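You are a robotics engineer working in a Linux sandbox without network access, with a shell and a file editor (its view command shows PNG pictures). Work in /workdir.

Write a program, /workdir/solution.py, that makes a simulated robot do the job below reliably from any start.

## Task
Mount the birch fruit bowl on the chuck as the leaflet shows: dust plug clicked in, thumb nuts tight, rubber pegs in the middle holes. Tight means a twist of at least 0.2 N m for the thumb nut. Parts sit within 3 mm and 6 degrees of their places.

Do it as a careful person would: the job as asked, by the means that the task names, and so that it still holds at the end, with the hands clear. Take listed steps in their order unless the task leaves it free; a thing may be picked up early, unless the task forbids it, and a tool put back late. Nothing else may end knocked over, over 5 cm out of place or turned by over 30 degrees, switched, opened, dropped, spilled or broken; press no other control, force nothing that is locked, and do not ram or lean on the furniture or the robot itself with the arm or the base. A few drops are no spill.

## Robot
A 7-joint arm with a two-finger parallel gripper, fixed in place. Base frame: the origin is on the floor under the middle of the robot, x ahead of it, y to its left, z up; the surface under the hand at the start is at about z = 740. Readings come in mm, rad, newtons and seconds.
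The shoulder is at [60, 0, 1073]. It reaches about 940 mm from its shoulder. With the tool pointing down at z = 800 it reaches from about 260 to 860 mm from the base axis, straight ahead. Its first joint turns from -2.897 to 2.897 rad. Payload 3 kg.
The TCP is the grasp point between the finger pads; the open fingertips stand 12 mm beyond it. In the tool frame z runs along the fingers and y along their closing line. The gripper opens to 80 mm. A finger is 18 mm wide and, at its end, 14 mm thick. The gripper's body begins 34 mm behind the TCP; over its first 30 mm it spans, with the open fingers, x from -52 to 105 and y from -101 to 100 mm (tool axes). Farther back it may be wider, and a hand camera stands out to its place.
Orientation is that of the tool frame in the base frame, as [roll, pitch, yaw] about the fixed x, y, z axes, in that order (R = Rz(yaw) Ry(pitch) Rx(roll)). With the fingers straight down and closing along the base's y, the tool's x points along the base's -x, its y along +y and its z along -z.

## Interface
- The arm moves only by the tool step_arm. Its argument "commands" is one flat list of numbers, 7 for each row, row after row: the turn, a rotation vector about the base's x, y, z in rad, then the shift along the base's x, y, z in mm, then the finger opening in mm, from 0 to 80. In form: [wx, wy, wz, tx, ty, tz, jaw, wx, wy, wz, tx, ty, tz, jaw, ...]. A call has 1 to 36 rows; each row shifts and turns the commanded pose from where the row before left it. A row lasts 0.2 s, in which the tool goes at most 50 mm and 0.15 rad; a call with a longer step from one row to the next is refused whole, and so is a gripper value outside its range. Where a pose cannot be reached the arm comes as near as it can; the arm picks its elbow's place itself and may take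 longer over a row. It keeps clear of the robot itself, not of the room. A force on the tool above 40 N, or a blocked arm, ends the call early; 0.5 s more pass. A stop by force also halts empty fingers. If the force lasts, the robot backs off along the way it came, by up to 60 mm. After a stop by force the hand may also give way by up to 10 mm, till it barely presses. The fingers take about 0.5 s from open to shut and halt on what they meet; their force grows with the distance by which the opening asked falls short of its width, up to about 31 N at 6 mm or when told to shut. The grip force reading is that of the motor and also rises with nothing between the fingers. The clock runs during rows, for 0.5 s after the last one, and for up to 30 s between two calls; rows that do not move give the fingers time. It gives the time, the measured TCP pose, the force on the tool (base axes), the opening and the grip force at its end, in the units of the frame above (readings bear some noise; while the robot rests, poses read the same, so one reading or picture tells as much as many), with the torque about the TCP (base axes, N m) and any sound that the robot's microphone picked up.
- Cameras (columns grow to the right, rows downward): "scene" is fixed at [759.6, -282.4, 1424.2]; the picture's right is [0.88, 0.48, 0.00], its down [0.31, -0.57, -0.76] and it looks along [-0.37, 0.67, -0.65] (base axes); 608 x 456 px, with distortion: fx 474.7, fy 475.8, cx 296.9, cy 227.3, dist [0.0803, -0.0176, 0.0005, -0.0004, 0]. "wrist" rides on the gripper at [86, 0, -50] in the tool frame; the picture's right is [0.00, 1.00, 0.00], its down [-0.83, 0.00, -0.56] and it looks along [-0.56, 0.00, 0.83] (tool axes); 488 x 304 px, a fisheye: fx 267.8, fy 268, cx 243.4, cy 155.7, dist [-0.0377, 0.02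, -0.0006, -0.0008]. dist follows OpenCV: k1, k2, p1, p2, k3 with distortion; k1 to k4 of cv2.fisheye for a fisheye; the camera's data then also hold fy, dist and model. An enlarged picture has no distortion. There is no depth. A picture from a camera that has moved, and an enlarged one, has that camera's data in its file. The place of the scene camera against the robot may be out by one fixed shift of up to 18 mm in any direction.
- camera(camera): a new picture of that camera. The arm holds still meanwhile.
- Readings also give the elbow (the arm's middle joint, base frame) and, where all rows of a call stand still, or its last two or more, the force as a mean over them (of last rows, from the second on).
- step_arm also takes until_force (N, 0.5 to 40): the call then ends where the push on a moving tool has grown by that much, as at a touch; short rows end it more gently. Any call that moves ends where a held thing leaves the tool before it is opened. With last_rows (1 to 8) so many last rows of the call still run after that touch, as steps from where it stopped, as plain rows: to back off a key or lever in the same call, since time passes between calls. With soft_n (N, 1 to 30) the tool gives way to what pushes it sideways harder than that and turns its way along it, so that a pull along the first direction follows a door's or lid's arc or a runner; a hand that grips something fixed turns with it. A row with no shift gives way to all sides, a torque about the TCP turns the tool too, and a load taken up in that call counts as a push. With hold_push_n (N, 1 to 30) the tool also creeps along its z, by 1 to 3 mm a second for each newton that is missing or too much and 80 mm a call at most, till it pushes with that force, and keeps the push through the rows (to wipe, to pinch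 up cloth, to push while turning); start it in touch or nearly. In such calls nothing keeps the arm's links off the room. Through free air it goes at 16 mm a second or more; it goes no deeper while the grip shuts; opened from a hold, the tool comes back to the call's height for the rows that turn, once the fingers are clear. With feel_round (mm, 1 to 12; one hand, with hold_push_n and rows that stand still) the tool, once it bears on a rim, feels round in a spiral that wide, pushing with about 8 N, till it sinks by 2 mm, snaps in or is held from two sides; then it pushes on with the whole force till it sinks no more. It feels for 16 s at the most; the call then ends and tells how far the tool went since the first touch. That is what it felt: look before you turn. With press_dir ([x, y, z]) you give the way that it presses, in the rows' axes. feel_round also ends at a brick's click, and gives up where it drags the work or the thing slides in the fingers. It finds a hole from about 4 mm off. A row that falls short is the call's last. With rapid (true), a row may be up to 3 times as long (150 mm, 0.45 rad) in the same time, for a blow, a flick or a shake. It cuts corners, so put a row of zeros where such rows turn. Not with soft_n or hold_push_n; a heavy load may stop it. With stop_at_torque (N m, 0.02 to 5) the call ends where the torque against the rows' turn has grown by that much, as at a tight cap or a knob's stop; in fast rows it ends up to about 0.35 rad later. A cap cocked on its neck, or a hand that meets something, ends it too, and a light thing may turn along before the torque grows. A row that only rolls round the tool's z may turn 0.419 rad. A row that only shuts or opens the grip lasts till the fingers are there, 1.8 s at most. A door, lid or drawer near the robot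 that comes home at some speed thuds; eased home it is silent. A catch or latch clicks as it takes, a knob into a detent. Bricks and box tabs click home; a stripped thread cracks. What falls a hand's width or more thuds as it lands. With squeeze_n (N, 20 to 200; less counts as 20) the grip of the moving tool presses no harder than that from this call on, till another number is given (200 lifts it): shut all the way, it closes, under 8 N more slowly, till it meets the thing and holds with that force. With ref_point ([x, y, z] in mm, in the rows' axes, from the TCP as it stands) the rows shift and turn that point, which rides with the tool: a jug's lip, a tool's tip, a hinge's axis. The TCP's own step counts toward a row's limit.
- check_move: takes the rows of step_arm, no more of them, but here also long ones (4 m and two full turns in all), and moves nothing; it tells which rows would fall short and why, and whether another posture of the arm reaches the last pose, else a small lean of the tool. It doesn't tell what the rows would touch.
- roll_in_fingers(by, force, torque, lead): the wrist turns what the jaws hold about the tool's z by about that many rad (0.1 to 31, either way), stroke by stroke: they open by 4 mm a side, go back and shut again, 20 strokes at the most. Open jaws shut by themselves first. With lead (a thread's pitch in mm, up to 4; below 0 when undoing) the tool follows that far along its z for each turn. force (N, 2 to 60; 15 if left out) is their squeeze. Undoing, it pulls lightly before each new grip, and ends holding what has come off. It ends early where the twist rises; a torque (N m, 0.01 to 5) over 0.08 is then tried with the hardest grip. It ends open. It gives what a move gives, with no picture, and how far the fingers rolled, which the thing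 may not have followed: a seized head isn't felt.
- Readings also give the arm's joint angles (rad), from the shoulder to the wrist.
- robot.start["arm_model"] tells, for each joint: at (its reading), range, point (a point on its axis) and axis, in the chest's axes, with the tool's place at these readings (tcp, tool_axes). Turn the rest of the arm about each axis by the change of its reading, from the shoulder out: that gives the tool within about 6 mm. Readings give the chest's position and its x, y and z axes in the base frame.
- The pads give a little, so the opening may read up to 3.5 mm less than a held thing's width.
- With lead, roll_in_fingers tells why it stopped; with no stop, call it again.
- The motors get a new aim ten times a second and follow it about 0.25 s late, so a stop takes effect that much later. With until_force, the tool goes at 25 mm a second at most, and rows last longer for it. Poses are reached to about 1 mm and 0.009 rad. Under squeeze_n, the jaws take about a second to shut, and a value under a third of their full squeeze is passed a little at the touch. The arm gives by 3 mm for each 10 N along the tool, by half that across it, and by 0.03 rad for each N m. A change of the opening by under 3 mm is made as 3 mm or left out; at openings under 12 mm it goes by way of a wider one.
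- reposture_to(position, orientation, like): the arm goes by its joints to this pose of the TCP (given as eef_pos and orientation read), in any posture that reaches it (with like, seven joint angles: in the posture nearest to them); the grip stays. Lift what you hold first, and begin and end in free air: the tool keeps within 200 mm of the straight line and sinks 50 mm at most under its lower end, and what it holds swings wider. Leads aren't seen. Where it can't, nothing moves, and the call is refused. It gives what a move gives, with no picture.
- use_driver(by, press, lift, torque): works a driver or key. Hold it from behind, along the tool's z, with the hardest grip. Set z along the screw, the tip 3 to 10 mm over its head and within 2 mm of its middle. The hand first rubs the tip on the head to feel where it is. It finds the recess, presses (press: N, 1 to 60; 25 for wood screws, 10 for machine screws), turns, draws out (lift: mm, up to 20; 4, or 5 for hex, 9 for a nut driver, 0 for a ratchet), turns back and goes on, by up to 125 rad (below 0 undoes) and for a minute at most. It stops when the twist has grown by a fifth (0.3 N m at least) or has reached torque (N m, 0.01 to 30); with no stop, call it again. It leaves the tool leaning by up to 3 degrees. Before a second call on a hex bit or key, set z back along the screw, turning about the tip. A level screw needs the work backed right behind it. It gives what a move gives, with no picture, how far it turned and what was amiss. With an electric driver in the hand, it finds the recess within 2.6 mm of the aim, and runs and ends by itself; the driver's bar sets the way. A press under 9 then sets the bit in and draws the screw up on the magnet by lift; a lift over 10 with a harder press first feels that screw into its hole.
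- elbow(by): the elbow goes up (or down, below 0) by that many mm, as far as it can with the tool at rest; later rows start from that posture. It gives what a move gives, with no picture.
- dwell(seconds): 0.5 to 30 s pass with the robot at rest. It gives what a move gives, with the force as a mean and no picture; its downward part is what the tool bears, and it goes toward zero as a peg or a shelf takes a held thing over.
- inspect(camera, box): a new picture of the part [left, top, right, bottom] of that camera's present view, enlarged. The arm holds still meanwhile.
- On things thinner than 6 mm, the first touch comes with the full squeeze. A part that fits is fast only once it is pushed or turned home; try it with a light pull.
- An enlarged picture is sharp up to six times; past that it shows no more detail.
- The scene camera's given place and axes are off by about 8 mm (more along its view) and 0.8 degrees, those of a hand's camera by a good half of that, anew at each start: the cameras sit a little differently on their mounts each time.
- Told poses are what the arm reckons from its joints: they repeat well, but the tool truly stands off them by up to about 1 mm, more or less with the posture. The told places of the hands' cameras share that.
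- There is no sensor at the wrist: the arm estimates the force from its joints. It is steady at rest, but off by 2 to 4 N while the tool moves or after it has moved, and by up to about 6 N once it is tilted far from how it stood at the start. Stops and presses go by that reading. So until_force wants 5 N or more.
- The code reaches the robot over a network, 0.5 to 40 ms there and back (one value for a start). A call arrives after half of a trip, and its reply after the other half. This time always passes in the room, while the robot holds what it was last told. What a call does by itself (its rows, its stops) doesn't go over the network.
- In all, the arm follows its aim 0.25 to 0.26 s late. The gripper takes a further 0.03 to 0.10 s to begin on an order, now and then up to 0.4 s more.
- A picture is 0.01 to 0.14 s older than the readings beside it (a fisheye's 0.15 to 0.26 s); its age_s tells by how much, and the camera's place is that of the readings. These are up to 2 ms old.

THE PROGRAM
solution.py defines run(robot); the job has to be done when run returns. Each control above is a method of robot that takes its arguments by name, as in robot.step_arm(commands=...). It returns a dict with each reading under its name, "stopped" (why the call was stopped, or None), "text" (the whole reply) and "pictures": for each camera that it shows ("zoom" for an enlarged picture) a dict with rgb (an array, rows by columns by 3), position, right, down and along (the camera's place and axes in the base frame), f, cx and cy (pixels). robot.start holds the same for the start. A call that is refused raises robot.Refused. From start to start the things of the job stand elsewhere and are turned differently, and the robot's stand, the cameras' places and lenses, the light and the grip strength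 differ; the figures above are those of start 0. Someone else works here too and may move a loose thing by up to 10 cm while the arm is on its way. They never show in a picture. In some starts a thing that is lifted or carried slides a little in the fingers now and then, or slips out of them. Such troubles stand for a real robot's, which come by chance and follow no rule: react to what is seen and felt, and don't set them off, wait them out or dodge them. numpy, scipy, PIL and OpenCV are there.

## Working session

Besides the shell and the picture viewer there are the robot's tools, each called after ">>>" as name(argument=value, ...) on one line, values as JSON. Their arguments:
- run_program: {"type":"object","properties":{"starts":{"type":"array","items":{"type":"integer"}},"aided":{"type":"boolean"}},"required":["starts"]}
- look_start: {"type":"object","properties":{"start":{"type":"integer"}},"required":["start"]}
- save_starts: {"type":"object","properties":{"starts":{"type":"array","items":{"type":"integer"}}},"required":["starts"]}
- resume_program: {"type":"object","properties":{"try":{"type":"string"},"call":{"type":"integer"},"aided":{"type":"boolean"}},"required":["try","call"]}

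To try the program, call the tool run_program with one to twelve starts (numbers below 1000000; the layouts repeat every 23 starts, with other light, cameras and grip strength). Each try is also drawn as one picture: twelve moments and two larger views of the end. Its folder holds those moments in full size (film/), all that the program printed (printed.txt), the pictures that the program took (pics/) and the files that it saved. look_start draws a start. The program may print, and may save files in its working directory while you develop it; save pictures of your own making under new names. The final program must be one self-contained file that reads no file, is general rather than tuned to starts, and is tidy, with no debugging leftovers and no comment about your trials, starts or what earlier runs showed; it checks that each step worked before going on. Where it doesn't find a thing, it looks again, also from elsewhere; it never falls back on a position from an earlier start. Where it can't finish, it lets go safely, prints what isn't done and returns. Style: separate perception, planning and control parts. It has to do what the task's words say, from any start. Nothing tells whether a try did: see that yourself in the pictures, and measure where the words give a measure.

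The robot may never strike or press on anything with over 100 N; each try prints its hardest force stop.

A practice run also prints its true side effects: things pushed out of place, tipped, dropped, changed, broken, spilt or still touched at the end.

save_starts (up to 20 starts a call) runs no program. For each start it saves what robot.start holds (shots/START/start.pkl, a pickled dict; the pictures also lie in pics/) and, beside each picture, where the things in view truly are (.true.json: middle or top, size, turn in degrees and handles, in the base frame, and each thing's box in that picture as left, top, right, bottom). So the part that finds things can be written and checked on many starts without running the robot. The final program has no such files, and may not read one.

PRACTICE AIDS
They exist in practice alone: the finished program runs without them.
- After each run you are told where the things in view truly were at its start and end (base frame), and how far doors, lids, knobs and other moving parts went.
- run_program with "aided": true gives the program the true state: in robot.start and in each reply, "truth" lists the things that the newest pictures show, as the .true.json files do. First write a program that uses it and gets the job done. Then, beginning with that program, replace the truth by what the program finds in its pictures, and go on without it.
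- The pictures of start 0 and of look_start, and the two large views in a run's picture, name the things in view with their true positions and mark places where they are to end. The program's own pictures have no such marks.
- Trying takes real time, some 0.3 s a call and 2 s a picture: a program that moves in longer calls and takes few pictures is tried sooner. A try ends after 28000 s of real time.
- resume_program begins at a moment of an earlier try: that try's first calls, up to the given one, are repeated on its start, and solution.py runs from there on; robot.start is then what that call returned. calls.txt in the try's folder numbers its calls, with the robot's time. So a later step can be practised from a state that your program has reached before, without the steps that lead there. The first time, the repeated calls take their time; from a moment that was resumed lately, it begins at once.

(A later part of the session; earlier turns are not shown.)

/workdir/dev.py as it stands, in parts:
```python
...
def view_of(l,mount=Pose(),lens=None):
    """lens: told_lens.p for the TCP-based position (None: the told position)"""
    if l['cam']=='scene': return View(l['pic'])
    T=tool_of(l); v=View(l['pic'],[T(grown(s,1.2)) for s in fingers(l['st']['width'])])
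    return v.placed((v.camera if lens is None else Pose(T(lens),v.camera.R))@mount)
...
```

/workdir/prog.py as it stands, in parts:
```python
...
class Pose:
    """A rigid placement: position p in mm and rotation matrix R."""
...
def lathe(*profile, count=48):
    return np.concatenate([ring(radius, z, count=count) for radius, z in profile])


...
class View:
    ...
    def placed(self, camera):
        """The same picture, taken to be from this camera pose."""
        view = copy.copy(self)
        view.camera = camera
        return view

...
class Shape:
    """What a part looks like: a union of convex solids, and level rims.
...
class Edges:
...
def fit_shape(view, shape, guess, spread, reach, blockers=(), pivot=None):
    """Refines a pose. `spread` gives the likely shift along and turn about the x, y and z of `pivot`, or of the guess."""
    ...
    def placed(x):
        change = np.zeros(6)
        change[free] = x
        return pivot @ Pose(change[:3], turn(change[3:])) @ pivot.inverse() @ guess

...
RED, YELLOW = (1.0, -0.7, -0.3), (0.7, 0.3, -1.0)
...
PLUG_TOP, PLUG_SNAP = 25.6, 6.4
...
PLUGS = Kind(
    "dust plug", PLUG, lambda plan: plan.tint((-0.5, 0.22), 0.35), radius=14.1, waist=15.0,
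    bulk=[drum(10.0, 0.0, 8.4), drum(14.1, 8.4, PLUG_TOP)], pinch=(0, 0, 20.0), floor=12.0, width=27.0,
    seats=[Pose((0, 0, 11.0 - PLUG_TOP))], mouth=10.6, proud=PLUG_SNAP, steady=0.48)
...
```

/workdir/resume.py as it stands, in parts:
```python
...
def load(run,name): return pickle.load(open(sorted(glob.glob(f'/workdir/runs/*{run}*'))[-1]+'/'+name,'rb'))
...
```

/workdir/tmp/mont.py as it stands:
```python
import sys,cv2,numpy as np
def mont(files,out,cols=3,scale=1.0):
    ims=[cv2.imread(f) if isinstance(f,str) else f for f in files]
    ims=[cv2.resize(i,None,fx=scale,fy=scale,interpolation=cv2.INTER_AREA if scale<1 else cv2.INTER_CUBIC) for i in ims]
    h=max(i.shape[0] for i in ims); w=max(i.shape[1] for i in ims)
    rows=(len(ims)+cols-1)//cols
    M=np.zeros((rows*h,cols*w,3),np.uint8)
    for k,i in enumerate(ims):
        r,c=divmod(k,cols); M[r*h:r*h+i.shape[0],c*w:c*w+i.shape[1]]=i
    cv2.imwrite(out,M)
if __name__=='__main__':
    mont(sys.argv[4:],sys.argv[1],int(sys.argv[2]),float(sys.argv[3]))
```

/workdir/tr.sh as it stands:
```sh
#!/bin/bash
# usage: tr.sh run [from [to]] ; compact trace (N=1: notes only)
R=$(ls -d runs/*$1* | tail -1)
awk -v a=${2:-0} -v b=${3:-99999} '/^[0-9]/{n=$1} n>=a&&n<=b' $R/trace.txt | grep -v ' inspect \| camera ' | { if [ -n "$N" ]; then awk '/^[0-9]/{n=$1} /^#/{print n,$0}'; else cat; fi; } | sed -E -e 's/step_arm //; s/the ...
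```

```bash
cd /workdir; N=1 ./tr.sh 041_start120 70 700 | grep -v 'SIGHT.*False.*x1$' | cut -c1-160 | head -70; python3 - <<'E'
from dev import *
import glob
for r in sorted(glob.glob('runs/03[28]_*')+glob.glob('runs/04[01]_*')):
    try: L=pickle.load(open(r+'/log.pkl','rb'))
    except Exception: continue
    q=np.array([l['st']['joint angles'] for l in L]); print(r[5:], 'q3 max %.2f'%abs(q[:,2]).max(), 'n>0.6',(abs(q[:,2])>0.6).sum(),'n>0.9',(abs(q[:,2])>0.9).sum(),'q5 max %.2f'%abs(q[:,4]).max(), len(L))
E
```

```text
 # SIGHT jaw plate True [448.3 534.1 754.23] 0.0 0.93/0.82x1
 # SIGHT rubber peg True [750.12 162.16 762.84] 0.0 1.00/1.00x1
80 # SIGHT rubber peg True [781.7 129.73 762.87] 0.0 1.00/1.00x1
80 # MAP mount [3.3 0.33 1.03] [ 2. -0. -5.] chuck [423.87 381.6 820.96] -0.0036 missing [0,0,0,0,0] fixtures 15
80 # NEXT dust plug [283. 296. 759.] 0.0 
84 # SIGHT dust plug True [284.07 295.66 759.3 ] 0.0 0.99/1.00x1
84 # PLAN c3 pitch 0.00 w 0.1 -> 0.00 w -0.2 lean 0.00 out 0 to [424. 382. 839.]
90 # DROPPED at [336.6 327.3 896.8]
91 # PRINT Trouble: a dust plug slipped out of the fingers.
93 # SIGHT dust plug True [362.77 490.07 752.25] 1.58 0.98/1.00x15
93 # NEXT dust plug [363. 490. 752.] 1.58 aside
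97 # SIGHT dust plug False [362.77 490.07 752.25] 1.58 0.59/1.00x15
97 # PRINT Trouble: a dust plug is no longer where it was seen.
100 # SIGHT dust plug True [361.33 488.23 753.5 ] 1.34 0.77/1.00x15
100 # NEXT dust plug [361. 488. 753.] 1.34 aside
104 # SIGHT dust plug True [361.81 486.9 753.79] 1.61 0.73/1.00x15
107 # SIGHT dust plug True [361.41 487.88 754.5 ] 1.51 0.82/1.00x15
111 # SIGHT dust plug False [361.41 487.88 754.5 ] 1.51 0.59/1.00x15
111 # PRINT Trouble: a dust plug is no longer where it was seen.
114 # SIGHT dust plug True [362.27 487.33 752.29] 1.62 0.82/1.00x15
114 # NEXT dust plug [362. 487. 752.] 1.62 aside
118 # SIGHT dust plug True [361.5 487.57 753.72] 1.63 0.74/1.00x15
121 # SIGHT dust plug True [361.44 487.7 754.18] 1.5 0.83/1.00x15
124 # SIGHT dust plug True [361.97 486.66 753.51] 1.64 0.70/1.00x15
127 # SIGHT dust plug True [361.17 488.02 754.63] 1.51 0.84/1.00x15
130 # SIGHT dust plug True [362.59 487.45 753.06] 1.39 0.68/1.00x15
130 # PRINT Trouble: no settled way was found to take a dust plug.
130 # NEXT dust plug [363. 487. 753.] 1.39 aside
133 # SIGHT dust plug True [360.62 486.98 753.42] 1.63 0.74/1.00x15
136 # SIGHT dust plug True [361.16 487.8 754.74] 1.51 0.81/1.00x15
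139 # SIGHT dust plug True [361.44 487.29 753.57] 1.64 0.74/1.00x15
142 # SIGHT dust plug True [361.41 487.26 754.05] 1.51 0.80/1.00x15
145 # SIGHT dust plug True [361.28 487.24 753.51] 1.64 0.74/1.00x15
145 # PRINT Trouble: no settled way was found to take a dust plug.
145 # NEXT dust plug [361. 487. 754.] 1.64 aside
148 # SIGHT dust plug True [361.39 488.12 754.81] 1.51 0.84/1.00x15
152 # SIGHT dust plug False [361.39 488.12 754.81] 1.51 0.59/1.00x15
152 # PRINT Trouble: a dust plug is no longer where it was seen.
155 # SIGHT dust plug True [360.95 488.48 753.63] 1.33 0.78/1.00x15
155 # NEXT dust plug [361. 488. 754.] 1.33 aside
159 # SIGHT dust plug True [361.73 487.05 753.79] 1.62 0.71/1.00x15
162 # SIGHT dust plug True [360.81 487.75 753.95] 1.5 0.83/1.00x15
165 # SIGHT dust plug True [361.71 486.69 753.43] 1.63 0.69/1.00x15
168 # SIGHT dust plug True [361.13 487.66 754.14] 1.51 0.85/1.00x15
171 # SIGHT dust plug True [362.07 487.69 753.38] 1.38 0.68/1.00x15
171 # PRINT Trouble: no settled way was found to take a dust plug.
171 # NEXT dust plug [362. 488. 753.] 1.38 aside
174 # SIGHT dust plug True [361.27 488.03 754.17] 1.52 0.84/1.00x15
179 # SIGHT dust plug True [360.84 488.39 754.7 ] 1.54 0.83/1.00x15
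179 # PLAN c223 pitch 0.40 w -1.9 -> 0.30 w 3.4 lean 1.51 out 0 to [200. 571. 759.]
189 # LOWER short 4.0
191 # SIGHT dust plug True [206.73 580.42 753.08] 1.6 0.68/1.00x15
191 # NEXT dust plug [207. 580. 753.] 1.6 aside
194 # SIGHT dust plug True [205.19 581.82 753.43] 1.61 1.00/1.00x1
194 # PLAN c85 pitch 0.40 w 1.8 -> 0.85 w 1.0 lean 0.36 out 0 to [206. 574. 767.]
203 # LOWER short 2.2
205 # SIGHT dust plug True [203.57 573.07 759.12] 0.0 0.94/1.00x1
205 # NEXT dust plug [204. 573. 759.] 0.0 
208 # SIGHT dust plug True [203.29 573.94 759.33] 0.0 1.00/1.00x1
208 # PLAN c1 pitch 0.00 w 0.2 -> 0.00 w 1.4 lean 0.00 out 0 to [424. 382. 839.]
214 # HELD dust plug 0.97/0.55x2 [ 0.42 -0.07 -1.07] [ 1. -54. 0.]
214 # CHUCK 0.93/0.58x1 [0.35 0.1 0.4 ] -2
217 # LOWER short 0.8
217 # INSERT dust plug short 0.8
219 # CHUCK 1.00/0.66x1 [ 0.26 -0.26 0.36] -1
219 # PLACED dust plug 0.88/1.00x3 [-0.5 0.9 0.43] lean 17 top 1.1
227 # CHUCK 1.00/0.71x1 [ 0.28 -0.07 0.16] 0
227 # PLACED dust plug 0.83/1.00x3 [ 0.11 1.24 -0.06] lean 42 top 1.42
227 # NEXT thumb nut [361. 335. 759.] 0.0 aside
232 # SIGHT thumb nut True [361.57 334.93 759. ] 0.0 1.00/1.00x1
032_start70 q3 max 0.64 n>0.6 3 n>0.9 0 q5 max 0.73 137
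032_start71 q3 max 0.76 n>0.6 2 n>0.9 0 q5 max 2.72 283
032_start72 q3 max 0.64 n>0.6 2 n>0.9 0 q5 max 1.22 290
032_start73 q3 max 0.62 n>0.6 1 n>0.9 0 q5 max 2.85 61
032_start74 q3 max 1.01 n>0.6 9 n>0.9 2 q5 max 2.84 151
032_start75 q3 max 2.26 n>0.6 18 n>0.9 9 q5 max 0.87 124
032_start76 q3 max 0.53 n>0.6 0 n>0.9 0 q5 max 1.15 182
032_start77 q3 max 0.73 n>0.6 2 n>0.9 0 q5 max 1.29 175
032_start78 q3 max 0.52 n>0.6 0 n>0.9 0 q5 max 1.12 187
032_start80 q3 max 0.81 n>0.6 8 n>0.9 0 q5 max 2.69 176
040_start100 q3 max 0.67 n>0.6 3 n>0.9 0 q5 max 1.24 181
040_start102 q3 max 2.82 n>0.6 12 n>0.9 10 q5 max 1.65 216
040_start103 q3 max 2.00 n>0.6 8 n>0.9 2 q5 max 2.72 181
040_start115 q3 max 2.82 n>0.6 179 n>0.9 179 q5 max 1.18 291
040_start122 q3 max 0.53 n>0.6 0 n>0.9 0 q5 max 1.40 178
040_start95 q3 max 0.39 n>0.6 0 n>0.9 0 q5 max 0.59 238
040_start96 q3 max 0.58 n>0.6 0 n>0.9 0 q5 max 1.22 157
040_start98 q3 max 0.89 n>0.6 4 n>0.9 0 q5 max 1.45 141
041_start116 q3 max 2.38 n>0.6 19 n>0.9 19 q5 max 2.86 82
041_start117 q3 max 0.62 n>0.6 1 n>0.9 0 q5 max 2.85 105
041_start118 q3 max 0.57 n>0.6 0 n>0.9 0 q5 max 1.34 1685
041_start120 q3 max 1.00 n>0.6 2 n>0.9 1 q5 max 2.83 119
041_start121 q3 max 2.73 n>0.6 25 n>0.9 14 q5 max 1.23 74
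041_start123 q3 max 0.55 n>0.6 0 n>0.9 0 q5 max 1.68 417
041_start124 q3 max 2.04 n>0.6 3 n>0.9 2 q5 max 2.64 1709
041_start125 q3 max 2.26 n>0.6 6 n>0.9 1 q5 max 1.96 118
```

```bash
cd /workdir; cat src/48_bench.py src/65_scout.py
```

```text
# ============================================================================
# Perception: the map of the bench
# ============================================================================

@dataclasses.dataclass(eq=False)
class Part:
    kind: Kind
    pose: Pose
    rests: int = 0          # how often it has been set aside

    @property
    def spot(self):
        return self.pose(self.kind.pinch)

    @property
    def middle(self):
        return self.pose(self.kind.middle)

    @property
    def bottom(self):
        return np.concatenate(self.corners())[:, 2].min()

    @property
    def upright(self):
        return self.pose.lean < 0.08

    @property
    def tipped(self):
        return 0.08 <= self.pose.lean < np.pi - 0.08

    @property
    def rested(self):
        """Whether setting it aside has done all the good that it can."""
        return self.rests >= (1 if self.upright else 3)

    def corners(self):
        return [self.pose(solid.corners) for solid in self.kind.bulk]

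    def fit(self, view, spread, reach, blockers=(), pivot=None):
        own = [self.pose(LUG_SOLID)] if self.kind is PLATES else []
        return fit_shape(view, self.kind.shape, self.pose, spread, reach, [*blockers, *own], pivot or Pose(self.middle))


class Bench:
    """Where the chuck, the fixed things and the parts are, as last seen."""

    def __init__(self, chuck, leaflet):
        self.chuck, self.table = chuck, chuck.p[2] - JAW_HEIGHT
        self.loose, self.mounted = [], []
        self.fixtures, self.fixed_skin = [], np.zeros((0, 3))
        self.footprints = []    # where there is known to be a table
        self.shunned = []       # tool poses at which something has gone wrong
        for solid in CHUCK_BULK:
            self.add_fixture(chuck(solid.corners))
        if leaflet is not None:
            self.add_fixture(grown(leaflet, 3.0))

    def add_fixture(self, corners):
        self.fixtures.append(corners)
        self.fixed_skin = np.vstack([self.fixed_skin, Solid(corners).skin()])
        self.footprints.append(corners[corners[:, 2] < self.table + 5])

    def add_rack(self):
        """Enters the block in which the pegs stand."""
        pegs = [peg.pose.p[:2] for peg in self.loose if peg.kind is PEGS and peg.upright]
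        if len(pegs) >= 4:
            centre, sides, angle = cv2.minAreaRect(np.float32(pegs))
            x, y = np.divide(sides, 2) + np.take(RACK_BORDER, np.argsort(sides))
            self.add_fixture(Pose.level([*centre, self.table], np.radians(angle))(box((-x, x), (-y, y), (0, RACK_HEIGHT))))

    def others(self, part):
        return [other for other in self.loose + self.mounted if other is not part]

    def remove(self, *gone):
        self.loose, self.mounted = ([part for part in parts if part not in gone] for parts in (self.loose, self.mounted))

    def skin(self, without=None):
        """Points all over everything that stands on the bench."""
        return np.vstack([self.fixed_skin, *(part.pose(part.kind.skin) for part in self.others(without))])

    def blockers(self, height, without=None):
        """What of the known things rises above this height, and so can hide things there."""
        solids = self.fixtures + [corners for part in self.others(without) for corners in part.corners()]
        return [np.maximum(corners, [-np.inf, -np.inf, height]) for corners in solids if corners[:, 2].max() > height + 3]

    def ground(self, start, direction, without=None):
        """The first point of a sinking line that meets the table, a fixture or the top of a plate."""
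        line = start + np.linspace(0.0, (self.table - start[2]) / direction[2], 200)[:, None] * direction
        plates = [part.pose(PLATES.skin) for part in self.others(without) if part.kind is PLATES]
        skin = np.vstack([self.fixed_skin, *plates])
        tree = cKDTree(skin)
        hits = line[tree.query(line, distance_upper_bound=3.0)[0] < 3.0]
        height = skin[tree.query_ball_point(hits[0], 4.0), 2].max() if len(hits) else self.table
        return start + direction * (height - start[2]) / direction[2]

    def free_seats(self, kind):
        """Where parts of this kind are yet to be set down on the chuck, the farthest from the arm first."""
        seats = [Part(kind, self.chuck @ seat.raised(kind.proud)) for seat in kind.seats]
        return [seat.pose for seat in sorted(seats, key=lambda seat: -apart(seat.spot, SHOULDER))
                if all(apart(seat.spot, part.spot) > 10 for part in self.mounted if part.kind is kind)]

    def outstanding(self):
        """The kinds of part that are not all mounted, in the leaflet's order."""
        return [kind for kind in KINDS if self.free_seats(kind)]

    def missing(self, kind):
        return len(kind.seats) - sum(part.kind is kind for part in self.loose + self.mounted)

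    def without(self, *parts):
        """The bench as it would be with these parts gone."""
        future = copy.copy(self)
        future.remove(*parts)
        return future

    def dressed(self, part, seats):
        """The bench as it will be with this part gone from its place, and ones like it at the seats."""
        future = self.without(part)
        future.mounted += [Part(part.kind, seat) for seat in seats]
        return future

    def guesses(self, view, kind):
        """The places at which the picture may show a part of this kind, on the table or on top of the chuck."""
        find = plate_guesses if kind is PLATES else round_guesses
        levels = ((self.table + kind.stands_on, BENCH_RADIUS), (self.chuck.p[2] + PLATE_TOP, PLATE_RADIUS + kind.radius))
        return [Part(kind, pose) for height, radius in levels
                for pose in find(view, kind, height, self.blockers(height + kind.waist), about=self.chuck.p, radius=radius)]

    def is_new(self, part):
        """Whether a part stands where none of its kind is known."""
        return all(np.linalg.norm(part.middle - other.middle) > 1.3 * part.kind.radius
                   for other in self.others(part) if other.kind is part.kind)

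    def enter(self, part):
        self.loose.append(part)
        self.footprints.extend(part.corners())

    def lies(self, view, part):
        """The ways in which a part that shows at this place in the picture can rest on what is under it."""
        kind, ray = part.kind, unit(part.middle - view.camera.p)
        for lean in kind.leans:
            for direction in np.arange(12 if 0 < lean < np.pi else 1) * np.pi / 6:
                pose = Pose(R=turn(polar(lean, direction)) @ turn(UP * part.pose.yaw)) @ Pose(-kind.middle)
                lift = -UP * Part(kind, pose).bottom
                if direction == 0:
                    middle = self.ground(view.camera.p - lift, ray, part) + lift
                yield Part(kind, pose.moved(middle))

    def sight(self, view, part, any_lie=True):
        """Fits a loose part anew, as it stands or however else it may lie. True if it is seen."""
        kind, blockers = part.kind, self.blockers(part.middle[2], part)

        def merit(guess):
            tilt, swing = 0.15 * guess.tipped, 0.15 if guess.tipped or kind is PLATES else 0.0
            fit = guess.fit(view, [9.0, 9.0, kind.radius / 30 + 10 * tilt, tilt, tilt, swing], 9.0, blockers)
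            return (fit.support - 0.1 * (not guess.upright)) * (fit.shown > 0.25), fit.pose

        support, pose = merit(part)
        if support < 0.8 and any_lie:
            guesses = self.lies(view, Part(kind, pose) if support > 0.3 else part)
            support, pose = max([(support, pose), *map(merit, guesses)], key=lambda found: found[0])
        if support >= kind.proof:
            part.pose = pose
        return support >= kind.proof

    def sight_seat(self, view, part, blockers):
        """The move that takes a part's seat from where the map has it to where this picture shows it.

        It is judged from the plates on the chuck, or else from the jaws. The
        plates have some play, so for a nut or peg only its own plate counts.
        """
        plates = sorted((plate for plate in self.mounted if plate.kind is PLATES), key=lambda plate: apart(plate.spot, part.spot))
        rims = [((self.chuck.inverse() @ plate.pose)(rim), sign)
                for plate in plates[:1 if part.kind in (NUTS, PEGS) else 4] for rim, sign in PLATE.rims]
        shape = Shape(BRIGHT, rims=rims, shine=PLATE.shine) if plates else CHUCK
        blockers = [*blockers, *self.blockers(self.chuck.p[2] + (PLATE_TOP if plates else 0.0))]
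        fit = fit_shape(view, shape, self.chuck, [1.5, 1.5, 1.0, 0, 0, 0.008], 3.0, blockers, Pose(part.spot))
        return fit.pose @ self.chuck.inverse() if fit.support > 0.5 and fit.shown > 0.08 else Pose()

    def sight_placed(self, view, part):
        """How a part that has been left on the chuck stands against it, perhaps high or tilted; None if it isn't seen."""
        error = self.sight_seat(view, part, [grown(corners, (0.5, 0.5, 2.0)) for corners in part.corners()])
        view = view.placed(error.inverse() @ view.camera)
        blockers, tilt = self.blockers(part.middle[2], part), 0.6 / part.kind.radius
        guesses = [Part(part.kind, part.pose.raised(height)) for height in (0.0, 5.0, -5.0)]
        fits = [guess.fit(view, [0.6, 0.6, 4.0, tilt, tilt, 0.005], 3.0, blockers, guess.pose) for guess in guesses]
        fit = max(fits, key=lambda fit: fit.support)
        return fit.pose if fit.support > 0.45 and fit.shown > 0.3 else None


def sight_held(view, part, tool):
    """The pose of a part between the fingers, where it may have slid or swivelled; None if it isn't seen."""
    grip = Pose(part.spot, tool.R)

    def fit(sideways, along, swivel, spread, reach):
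        pose = grip @ Pose((sideways, 0.0, along), turn([0.0, swivel, 0.0])) @ grip.inverse() @ part.pose
        return Part(part.kind, pose).fit(view, spread, reach, pivot=grip)

    best = fit(0.0, 0.0, 0.0, [1.0, 0.5, 1.0, 0.003, 0.005, 0.02], 2.5)
    rivals = [fit(0.0, 0.0, 0.0, [3.0, 0.5, 3.0, 0.01, 0.1, 0.03], 6.0)]
    if best.support < 0.8:
        starts = itertools.product((-2.0, 0.0, 2.0), (-1.5, 1.0, 3.5), np.linspace(-0.1, 0.1, 5))
        rivals += [fit(*start, [1.5, 0.7, 1.5, 0.005, 0.03, 0.02], 1.5) for start in starts]
    rival = max(rivals, key=lambda fit: fit.support)
    best = rival if rival.support > best.support + 0.05 else best
    return best.pose if best.support > 0.4 else None
# ============================================================================
# Control: looking round
# ============================================================================

TABLE_HEIGHT = 740.0
SURVEY_HEIGHT = 390.0       # of the camera over the bench; the hand then clears the leaflet
SURVEY_POINTS = ((430, -0.15), (430, -0.65), (720, -0.6), (720, -0.2), (720, 0.2), (720, 0.6), (430, 0.85), (430, 0.35))
FAR_VIEWS = (0.0, -0.9, 0.9, 1.8)
CLOSE_VIEWS = ((-1.4, 0.0), (-0.9, 0.45), (0.0, 0.55), (0.0, -0.3), (1.57, 0.0), (1.57, 0.45), (2.9, 0.4), (3.1, -0.1))


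class Trouble(Exception):
    """A step has not worked."""


def about_shoulder(radius, angle, z):
    return SHOULDER * [1, 1, 0] + polar(radius, angle, z)


def survey_stations(arm, chuck, offset=0.0):
    ahead, table = bearing(chuck.p - SHOULDER), chuck.p[2] - JAW_HEIGHT
    return [plan_station(arm.lens, about_shoulder(radius, ahead + side + offset, table), SURVEY_HEIGHT)
            for radius, side in SURVEY_POINTS]


def look_from(arm, pose, points=None):
    """A picture from a pose that is reached through free air."""
    arm.move(pose)
    arm.raise_elbow()
    return arm.look(points)


def spot_chuck(arm):
    """The chuck's rough pose: guessed from the fixed camera, else swept for, and confirmed from the hand."""
    height = TABLE_HEIGHT + JAW_HEIGHT
    guesses = [fit.pose.p for fit in find_chuck(View(arm.robot.start["pictures"]["scene"]), height)[:2]]
    for guess in guesses + [about_shoulder(560, angle, height) for angle in (0.0, -0.5, 0.5, 1.0, -1.0)]:
        station = plan_station(arm.lens, np.r_[guess[:2], height], SURVEY_HEIGHT - JAW_HEIGHT)
        fits = find_chuck(look_from(arm, station), height)
        if fits and fits[0].support > 0.7:
            return Pose.level(np.r_[fits[0].pose.p[:2], height], fits[0].pose.yaw)
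    raise Trouble("the chuck was not found")


def scan(arm, bench, kinds, any_lie):
    """Takes a closer look at whatever in the camera's view may be a missing part, and enters those that are."""
    wide = arm.look()
    for kind in kinds:
        for part in bench.guesses(wide, kind) if bench.missing(kind) else []:
            if bench.missing(kind) and bench.is_new(part):
                if bench.sight(arm.look_at(part), part, any_lie) and bench.is_new(part):
                    bench.enter(part)


def map_bench(arm):
    """Calibrates the hand camera on the chuck, looks over the bench and returns the map."""
    chuck = spot_chuck(arm)
    ahead, distance = bearing(chuck.p - SHOULDER), apart(chuck.p, SHOULDER)
    behind = grown(chuck.p + polar(260, ahead, 60), 170.0)
    board = [look_from(arm, Pose.tool(about_shoulder(distance - 60, ahead + side, chuck.p[2] + 220), ahead - side, -0.3), behind)
             for side in (0.16, 0.0, -0.16)]
    views = [look_from(arm, plan_station(arm.lens, chuck.p, SURVEY_HEIGHT - JAW_HEIGHT, side), chuck(ring(110, 0)))
             for side in FAR_VIEWS]
    arm.move(Pose.tool(chuck.p + UP * 220, ahead))
    for stand_off in (190.0, 230.0):
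        poses = [aimed_at(arm.lens, chuck.p, ahead + side, stand_off, pitch) for side, pitch in CLOSE_VIEWS]
        views += [look_from(arm, pose, chuck(ring(95, 0))) for pose in poses if min(reach([pose])) > 0]
        if calibration := calibrate(views, chuck):
            break
    else:
        raise Trouble("the chuck was not seen clearly")
    arm.mount, chuck = calibration
    bench = Bench(chuck, find_leaflet([view.placed(view.camera @ arm.mount) for view in board], chuck.p[2] - JAW_HEIGHT))
    arm.move(Pose.tool(chuck.p + UP * 220, ahead))
    for station in survey_stations(arm, chuck):
        if any(map(bench.missing, KINDS)):
            arm.move(station)
            arm.raise_elbow()
            scan(arm, bench, sorted(KINDS, key=lambda kind: -kind.radius), any_lie=False)
    bench.add_rack()
    return bench
```

```bash
cd /workdir; cat pics.py; python3 pics.py 041_start120 93 97 104 107 191 194; cat src/40_parts.py
```

```text
"""usage: pics.py run n1 n2 ... ; montage of logged pictures with fits"""
from dev import *
import glob
def logs(r): return pickle.load(open(sorted(glob.glob(f'runs/*{r}*'))[-1]+'/log.pkl','rb'))
def show(l,fits=True):
    im=bgr(l).copy()
    for f in l.get('fits',[]) if fits else []:
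        v=view_of(l,f['mount']) if 'mount' in f else view_of(l).placed(f['camera']); sh=KINDS[f['kind']].shape
        draw(v,sh,f['guess'],im,(255,0,0))
        if f['res'] is not None: draw(v,sh,f['res'],im,(0,255,0))
    cv2.putText(im,str(l['n']),(3,15),0,0.55,(0,0,255),2); return im
if __name__=='__main__':
    ims=[]; import os
    for a in sys.argv[1:]:
        if 'start' in a: L={l['n']:l for l in logs(a)}
        else: ims.append(show(L[min(L,key=lambda n:abs(n-int(a)-0.1))]))
    mont(ims,'tmp/m.png',int(os.environ.get('C',3)),float(os.environ.get('S',1)))
# ============================================================================
# Perception: the kit (z = 0 where a part rests; on the chuck, at the jaws' top)
# ============================================================================

BRIGHT, DARK = (0.33, 0.34, 0.33), (-0.5, -0.4, -0.1)
RED, YELLOW = (1.0, -0.7, -0.3), (0.7, 0.3, -1.0)
WOOD = ((0.35, 0.9), 0.25)

LEAFLET_HEIGHT, LEAFLET_BORDER = 310.0, 35.0
JAW_HEIGHT, BORE_TOP = 82.0, -4.0
STUD_RADIUS, STUD_TOP, DOWEL_RADIUS = 38.0, 23.0, 81.3
PLATE_TOP, PLATE_RADIUS, PEG_RING = 8.0, 126.6, 103.9
PLUG_TOP, PLUG_SNAP = 25.6, 6.4
NUT_THREAD = 6.0
RACK_HEIGHT, RACK_BORDER = 15.0, (15.0, 28.0)
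LUG = np.array([64.8, 0.0, 21.0])
LUG_SOLID = box((55.4, 74.2), (-11.0, 11.0), (PLATE_TOP, LUG[2]))
PLATE_HOLES = np.vstack([[STUD_RADIUS, 0, 0], [DOWEL_RADIUS, 0, 0],
                         *(polar([88.8, PEG_RING, 118.0], side * np.pi / 8) for side in (-1, 1))])
JAWS = [Pose.level((0, 0, 0), angle) for angle in QUARTERS]


def sector(z, count=40, inner=21.0, outer=PLATE_RADIUS, inset=1.0):
    """The edge of a quarter of a ring, as of a jaw plate."""
    def arc(radius, count):
        half = np.pi / 4 - np.arcsin(inset / radius)
        return polar(radius, np.linspace(-half, half, count), z)
    return np.vstack([arc(outer, count), arc(inner, int(count * inner / outer) + 2)[::-1]])


CHUCK = Shape(DARK, [jaw(box((20.15, 88.15), (-11.95, 11.95), (BORE_TOP, 0))) for jaw in JAWS],
              span=(-0.01, 1.0), spacing=1.5)
PLUG = Shape(RED, [lathe((10.0, 0), (10.0, 8.4)),
                   lathe((13.25, 8.4), (14.1, 9.2), (14.1, 24.4), (13.75, 25.2), (12.95, PLUG_TOP))], spacing=0.7)
NUT = Shape(YELLOW, [lathe((8.0, 0), (8.0, 14.1)),
                     lathe((12.8, 14.1), (12.8, 24.1), (12.1, 24.8), (10.8, 25.4))],
            rims=[(ring(3.2, 25.4), -1), (ring(3.2, 0.0)[::-1], -1)], spacing=0.7)
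PEG = Shape(DARK, [lathe((8.55, 0), (8.55, 13.1), (6.45, 18.65), (5.85, 19.25))], spacing=0.5)
BOWL = Shape(YELLOW, [lathe((94.0, 0), (94.4, 5), (94.1, 10), (92.3, 17), (88.4, 25), (82.3, 33), (72.7, 40), (53.4, 46), count=96),
                      lathe((25, 45), (25, 64))], spacing=2.5)
PLATE = Shape(BRIGHT, shine=0.4, rims=[
    (sector(PLATE_TOP), 1), *((ring(3.1, PLATE_TOP, hole, 24), -1) for hole in PLATE_HOLES),
    *((sector(PLATE_TOP, 30, groove - 0.7, groove + 0.7, 4.7), -1) for groove in (96.5, 111.1))])

CHUCK_BULK = [drum(60.0, -JAW_HEIGHT, BORE_TOP)] + [solid for jaw in JAWS for solid in (
    Solid(jaw(box((20, 88), (-12, 12), (-22, 0)))),
    drum(3.0, 0.0, STUD_TOP, jaw([STUD_RADIUS, 0, 0])), drum(3.0, 0.0, PLATE_TOP, jaw([DOWEL_RADIUS, 0, 0])))]


@dataclasses.dataclass(eq=False)
class Kind:
    """A kind of part: how it looks, how it is held and where it goes."""

    name: str
    shape: Shape
    colour: object          # marks its colour in a plan view
    radius: float
    waist: float            # the height of its middle, as seen from above
    bulk: list              # convex solids that hold it
    pinch: tuple            # the point between the pads
    floor: float            # the fingertips stay above this height
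    width: float            # between the pads
    seats: list             # its poses on the chuck
    mouth: float            # it may first touch this far above its seat
    proud: float = 0.0      # it rests this far above its seat till it is pressed or screwed home
    stands_on: float = 0.0  # the height of its holder
    steady: float = 0.4     # let go at a lean up to this, it falls back on its foot
    proof: float = 0.5      # the share of its edges that has to be seen
    leans: tuple = (0.0, np.pi / 2, np.pi)  # the ways in which it can come to rest

    def __post_init__(self):
        self.skin = np.concatenate([solid.skin() for solid in self.bulk])
        self.body = np.concatenate(self.shape.solids or [solid.corners for solid in self.bulk])
        self.middle = np.array([self.pinch[0], 0.0, self.waist])


PLUGS = Kind(
    "dust plug", PLUG, lambda plan: plan.tint((-0.5, 0.22), 0.35), radius=14.1, waist=15.0,
    bulk=[drum(10.0, 0.0, 8.4), drum(14.1, 8.4, PLUG_TOP)], pinch=(0, 0, 20.0), floor=12.0, width=27.0,
    seats=[Pose((0, 0, 11.0 - PLUG_TOP))], mouth=10.6, proud=PLUG_SNAP, steady=0.48)
PLATES = Kind(
    "jaw plate", PLATE, None, radius=60.0, waist=PLATE_TOP,
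    bulk=[Solid(np.vstack([sector(0.0, 8), sector(PLATE_TOP, 8)])), Solid(LUG_SOLID)],
    pinch=(LUG[0], 0, 16.0), floor=10.0, width=20.5, seats=JAWS, mouth=STUD_TOP, leans=(0.0, 0.2))
NUTS = Kind(
    "thumb nut", NUT, lambda plan: plan.tint((0.45, 1.0), 0.58), radius=12.8, waist=15.0,
    bulk=[drum(8.0, 0.0, 14.1), drum(12.8, 14.1, 25.4)], pinch=(0, 0, 20.5), floor=11.0, width=24.7,
    seats=[Pose(jaw([STUD_RADIUS, 0, PLATE_TOP])) for jaw in JAWS], mouth=STUD_TOP - PLATE_TOP, proud=NUT_THREAD)
PEGS = Kind(
    "rubber peg", PEG, lambda plan: 0.5 * plan.black() - 0.2 * plan.tint(*WOOD), radius=8.5, waist=9.0,
    bulk=[drum(3.0, -7.7, 0.0), drum(8.55, 0.0, 19.25)], pinch=(0, 0, 9.0), floor=3.0, width=16.0,
    seats=[Pose(polar(PEG_RING, angle, PLATE_TOP)) for angle in np.arange(1, 16, 2) * np.pi / 8],
    mouth=8.0, stands_on=RACK_HEIGHT, steady=0.1, proof=0.7)
BOWLS = Kind(
    "fruit bowl", BOWL, lambda plan: plan.tint(*WOOD), radius=94.0, waist=15.0,
    bulk=[Solid(lathe((94, 0), (92, 17), (82, 33), (72, 41), (54, 48), (25, 51), count=24)), drum(25.0, 50.0, 65.0)],
    pinch=(0, 0, 60.0), floor=54.0, width=50.0, seats=[Pose((0, 0, PLATE_TOP))], mouth=19.25, leans=(0.0, 0.15))
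KINDS = (PLUGS, PLATES, NUTS, PEGS, BOWLS)


def fingers(opening):
    """The corners of the fingers' convex pieces, in the tool frame."""
    inner = opening / 2
    return [piece * [1, side, 1] for side in (-1, 1) for piece in (
        box((-9, 9), (inner, inner + 14), (-12, 12)),
        np.vstack([box((-10, 10), (inner + 3, inner + 16), (-8,)), box((-11, 11), (inner + 3, inner + 34), (-34,))]))]
```

View /workdir/tmp/m.png

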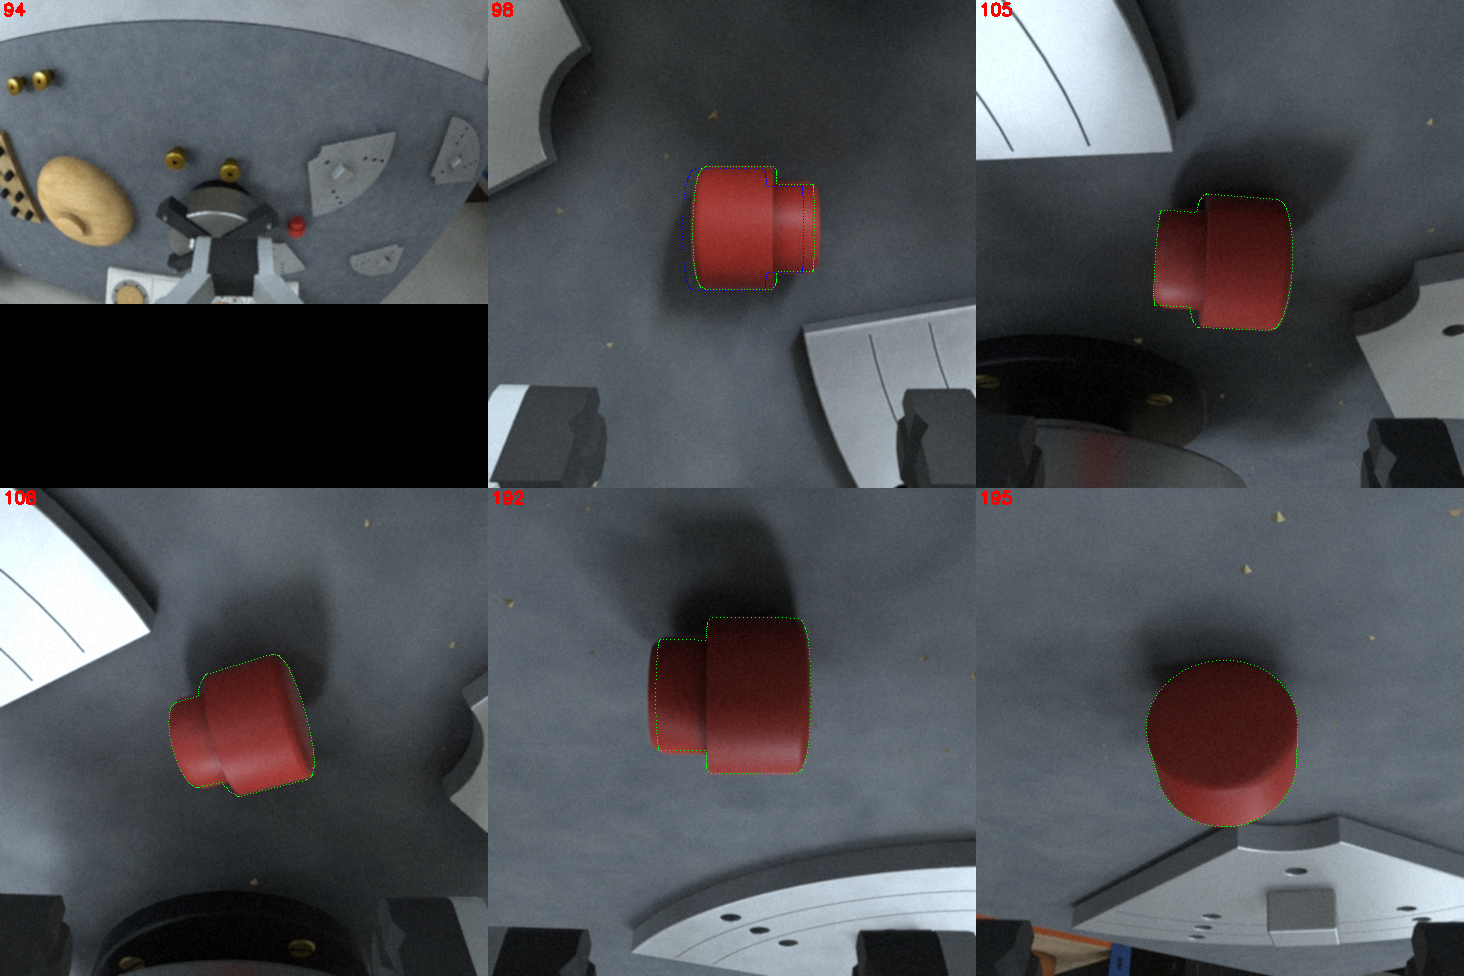

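```bash
cd /workdir; cat > t_plug.py <<'E'
from dev import *
import glob,prog
S={}
for name,st in (('old',[(10.0,0)]),('a',[(8.8,-1.2),(10.0,0)]),('b',[(9.0,-1.5),(10.0,-0.5)]),('c',[(8.5,-1.5),(10.0,0)]),('d',[(9.0,-1.0),(10.0,0)])):
    S[name]=Shape(RED,[lathe(*st,(10.0,8.4)),lathe((13.25, 8.4), (14.1, 9.2), (14.1, 24.4), (13.75, 25.2), (12.95, PLUG_TOP))],spacing=0.7)
R={k:[] for k in S}; leans=[]
for r in sorted(glob.glob('runs/04[01]_*')):
    for l in pickle.load(open(r+'/log.pkl','rb')):
        for f in l.get('fits',[]):
            if f['kind']==0 and f['what']=='sight' and f.get('ok') and len(leans)<150:
                v=view_of(l).placed(f['camera']); p=f['res']; t=0.15*(0.08<p.lean<3.06); leans.append(p.lean)
                for k,s in S.items(): R[k].append(fit_shape(v,s,p,[9,9,0.5+10*t,t,t,t],4.0,[],Pose(p(PLUGS.middle))).support)
leans=np.array(leans)
for nm,m in (('up',leans<0.08),('side',(leans>0.08)&(leans<3)),('inv',leans>3)):
    print(nm,m.sum(),{k:(round(np.array(v)[m].mean(),3),round(np.array(v)[m].min(),2)) for k,v in R.items()})
E
python3 t_plug.py
```

```text
up 12 {'old': (np.float64(0.991), np.float64(0.94)), 'a': (np.float64(0.991), np.float64(0.94)), 'b': (np.float64(0.957), np.float64(0.92)), 'c': (np.float64(0.991), np.float64(0.94)), 'd': (np.float64(0.991), np.float64(0.94))}
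side 138 {'old': (np.float64(0.952), np.float64(0.79)), 'a': (np.float64(0.941), np.float64(0.89)), 'b': (np.float64(0.944), np.float64(0.89)), 'c': (np.float64(0.939), np.float64(0.9)), 'd': (np.float64(0.942), np.float64(0.86))}/workdir/t_plug.py:15: RuntimeWarning: Mean of empty slice.
  print(nm,m.sum(),{k:(round(np.array(v)[m].mean(),3),round(np.array(v)[m].min(),2)) for k,v in R.items()})
numpy/_core/_methods.py:144: RuntimeWarning: invalid value encountered in scalar divide
  ret = ret.dtype.type(ret / rcount)
Traceback (most recent call last):
  File "/workdir/t_plug.py", line 15, in <module>
    print(nm,m.sum(),{k:(round(np.array(v)[m].mean(),3),round(np.array(v)[m].min(),2)) for k,v in R.items()})
                                                              ~~~~~~~~~~~~~~~~~~^^
ValueError: zero-size array to reduction operation minimum which has no identity
```

```bash
cd /workdir; cat > t_plug.py <<'E'
from dev import *
import glob,prog
S={}
for name,st in (('old',[(10.0,0)]),('a',[(8.8,-1.2),(10.0,0)]),('b',[(9.0,-1.5),(10.0,-0.5)]),('c',[(8.5,-1.5),(10.0,0)]),('d',[(9.0,-1.0),(10.0,0)]),('e',[(9.3,-0.7),(10.0,0)])):
    S[name]=Shape(RED,[lathe(*st,(10.0,8.4)),lathe((13.25, 8.4), (14.1, 9.2), (14.1, 24.4), (13.75, 25.2), (12.95, PLUG_TOP))],spacing=0.7)
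for r in sorted(glob.glob('runs/039_*')+glob.glob('runs/04[01]_*')):
    R={k:[] for k in S}
    for l in pickle.load(open(r+'/log.pkl','rb')):
        for f in l.get('fits',[]):
            if f['kind']==0 and f['what']=='sight' and 0.3<f['res'].lean<2.8 and len(R['a'])<14 and f['ok']:
                v=view_of(l).placed(f['camera']); p=f['res']; t=0.15
                for k,s in S.items(): R[k].append(fit_shape(v,s,p,[9,9,0.5+10*t,t,t,t],9.0,[],Pose(p(PLUGS.middle))).support)
    if R['a']: print(r[5:],len(R['a']),' '.join(f'{k} {np.mean(v):.2f}/{np.min(v):.2f}' for k,v in R.items()))
E
python3 t_plug.py
```

```text
039_start101 1 old 0.77/0.77 a 0.75/0.75 b 0.77/0.77 c 0.77/0.77 d 0.77/0.77 e 0.78/0.78
040_start95 14 old 0.94/0.80 a 0.94/0.89 b 0.94/0.87 c 0.94/0.89 d 0.94/0.87 e 0.94/0.83
041_start116 2 old 0.93/0.91 a 0.94/0.92 b 0.95/0.93 c 0.95/0.94 d 0.94/0.93 e 0.95/0.94
041_start117 4 old 0.98/0.93 a 0.98/0.93 b 0.98/0.90 c 0.98/0.94 d 0.98/0.93 e 0.98/0.94
041_start120 14 old 0.78/0.66 a 0.82/0.61 b 0.84/0.60 c 0.83/0.59 d 0.80/0.61 e 0.80/0.61
041_start121 2 old 0.95/0.95 a 0.95/0.95 b 0.94/0.93 c 0.95/0.95 d 0.95/0.95 e 0.95/0.94
041_start123 5 old 0.93/0.84 a 0.94/0.92 b 0.93/0.85 c 0.94/0.92 d 0.94/0.92 e 0.93/0.90
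041_start125 2 old 0.87/0.74 a 0.88/0.76 b 0.90/0.79 c 0.88/0.76 d 0.88/0.76 e 0.87/0.75
```

```bash
cd /workdir; python3 - <<'E'
from dev import *
import glob
for r in ['032_start75','040_start102','040_start103','040_start115','041_start116','041_start121','041_start125','032_start74']:
    L=pickle.load(open('runs/'+r+'/log.pkl','rb'))
    print(r,[(l['n'],round(l['st']['joint angles'][2],1)) for l in L if abs(l['st']['joint angles'][2])>0.9][:26])
E
cat src/00_head.py
```

```text
032_start75 [(73, 1.0), (74, 1.0), (78, 1.3), (85, 2.3), (91, 2.0), (98, 2.0), (102, 2.2), (350, 1.1), (355, 1.1)]
040_start102 [(145, -2.0), (156, -2.6), (161, -2.8), (172, -2.4), (178, -2.5), (186, -2.6), (191, -2.4), (196, -2.1), (204, -2.6), (210, -2.3)]
040_start103 [(270, 2.0), (513, 1.0)]
040_start115 [(293, 2.3), (304, 2.4), (309, 2.4), (317, 2.8), (322, 2.4), (364, 2.4), (369, 2.7), (377, 2.6), (382, 2.4), (424, 2.4), (429, 2.7), (437, 2.6), (442, 2.4), (484, 2.4), (489, 2.6), (494, 2.7), (499, 2.5), (504, 2.6), (509, 2.5), (514, 2.4), (519, 2.6), (524, 2.6), (529, 2.3), (534, 1.8), (539, 2.1), (544, 2.7)]
041_start116 [(102, -2.1), (108, -2.4), (114, -2.1), (120, -2.4), (126, -2.1), (132, -2.3), (137, -2.2), (142, -2.4), (147, -2.2), (152, -2.4), (157, -2.2), (168, -2.0), (173, -2.1), (184, -2.0), (189, -2.3), (197, -2.1), (202, -1.9), (210, -1.9), (221, -1.7)]
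041_start121 [(85, -2.1), (86, -2.1), (102, -2.5), (107, -2.6), (118, -2.5), (123, -2.7), (131, -2.5), (137, -2.1), (146, -2.2), (151, -2.4), (162, -2.2), (167, -2.1), (246, -1.0), (284, 1.5)]
041_start125 [(136, -2.3)]
032_start74 [(106, 1.0), (417, 0.9)]
"""Mounts the fruit bowl in the chuck's button jaws, in the order of the leaflet.

Lengths are in mm and angles in rad. Perception fits the outlines of the kit's
parts to pictures from the hand camera, planning picks grasps and routes that
keep clear of what has been seen, and control carries them out and checks them.
"""

import collections
import copy
import dataclasses
import itertools

import cv2
import numpy as np
from scipy.spatial import ConvexHull, cKDTree
from scipy.spatial.transform import Rotation
```

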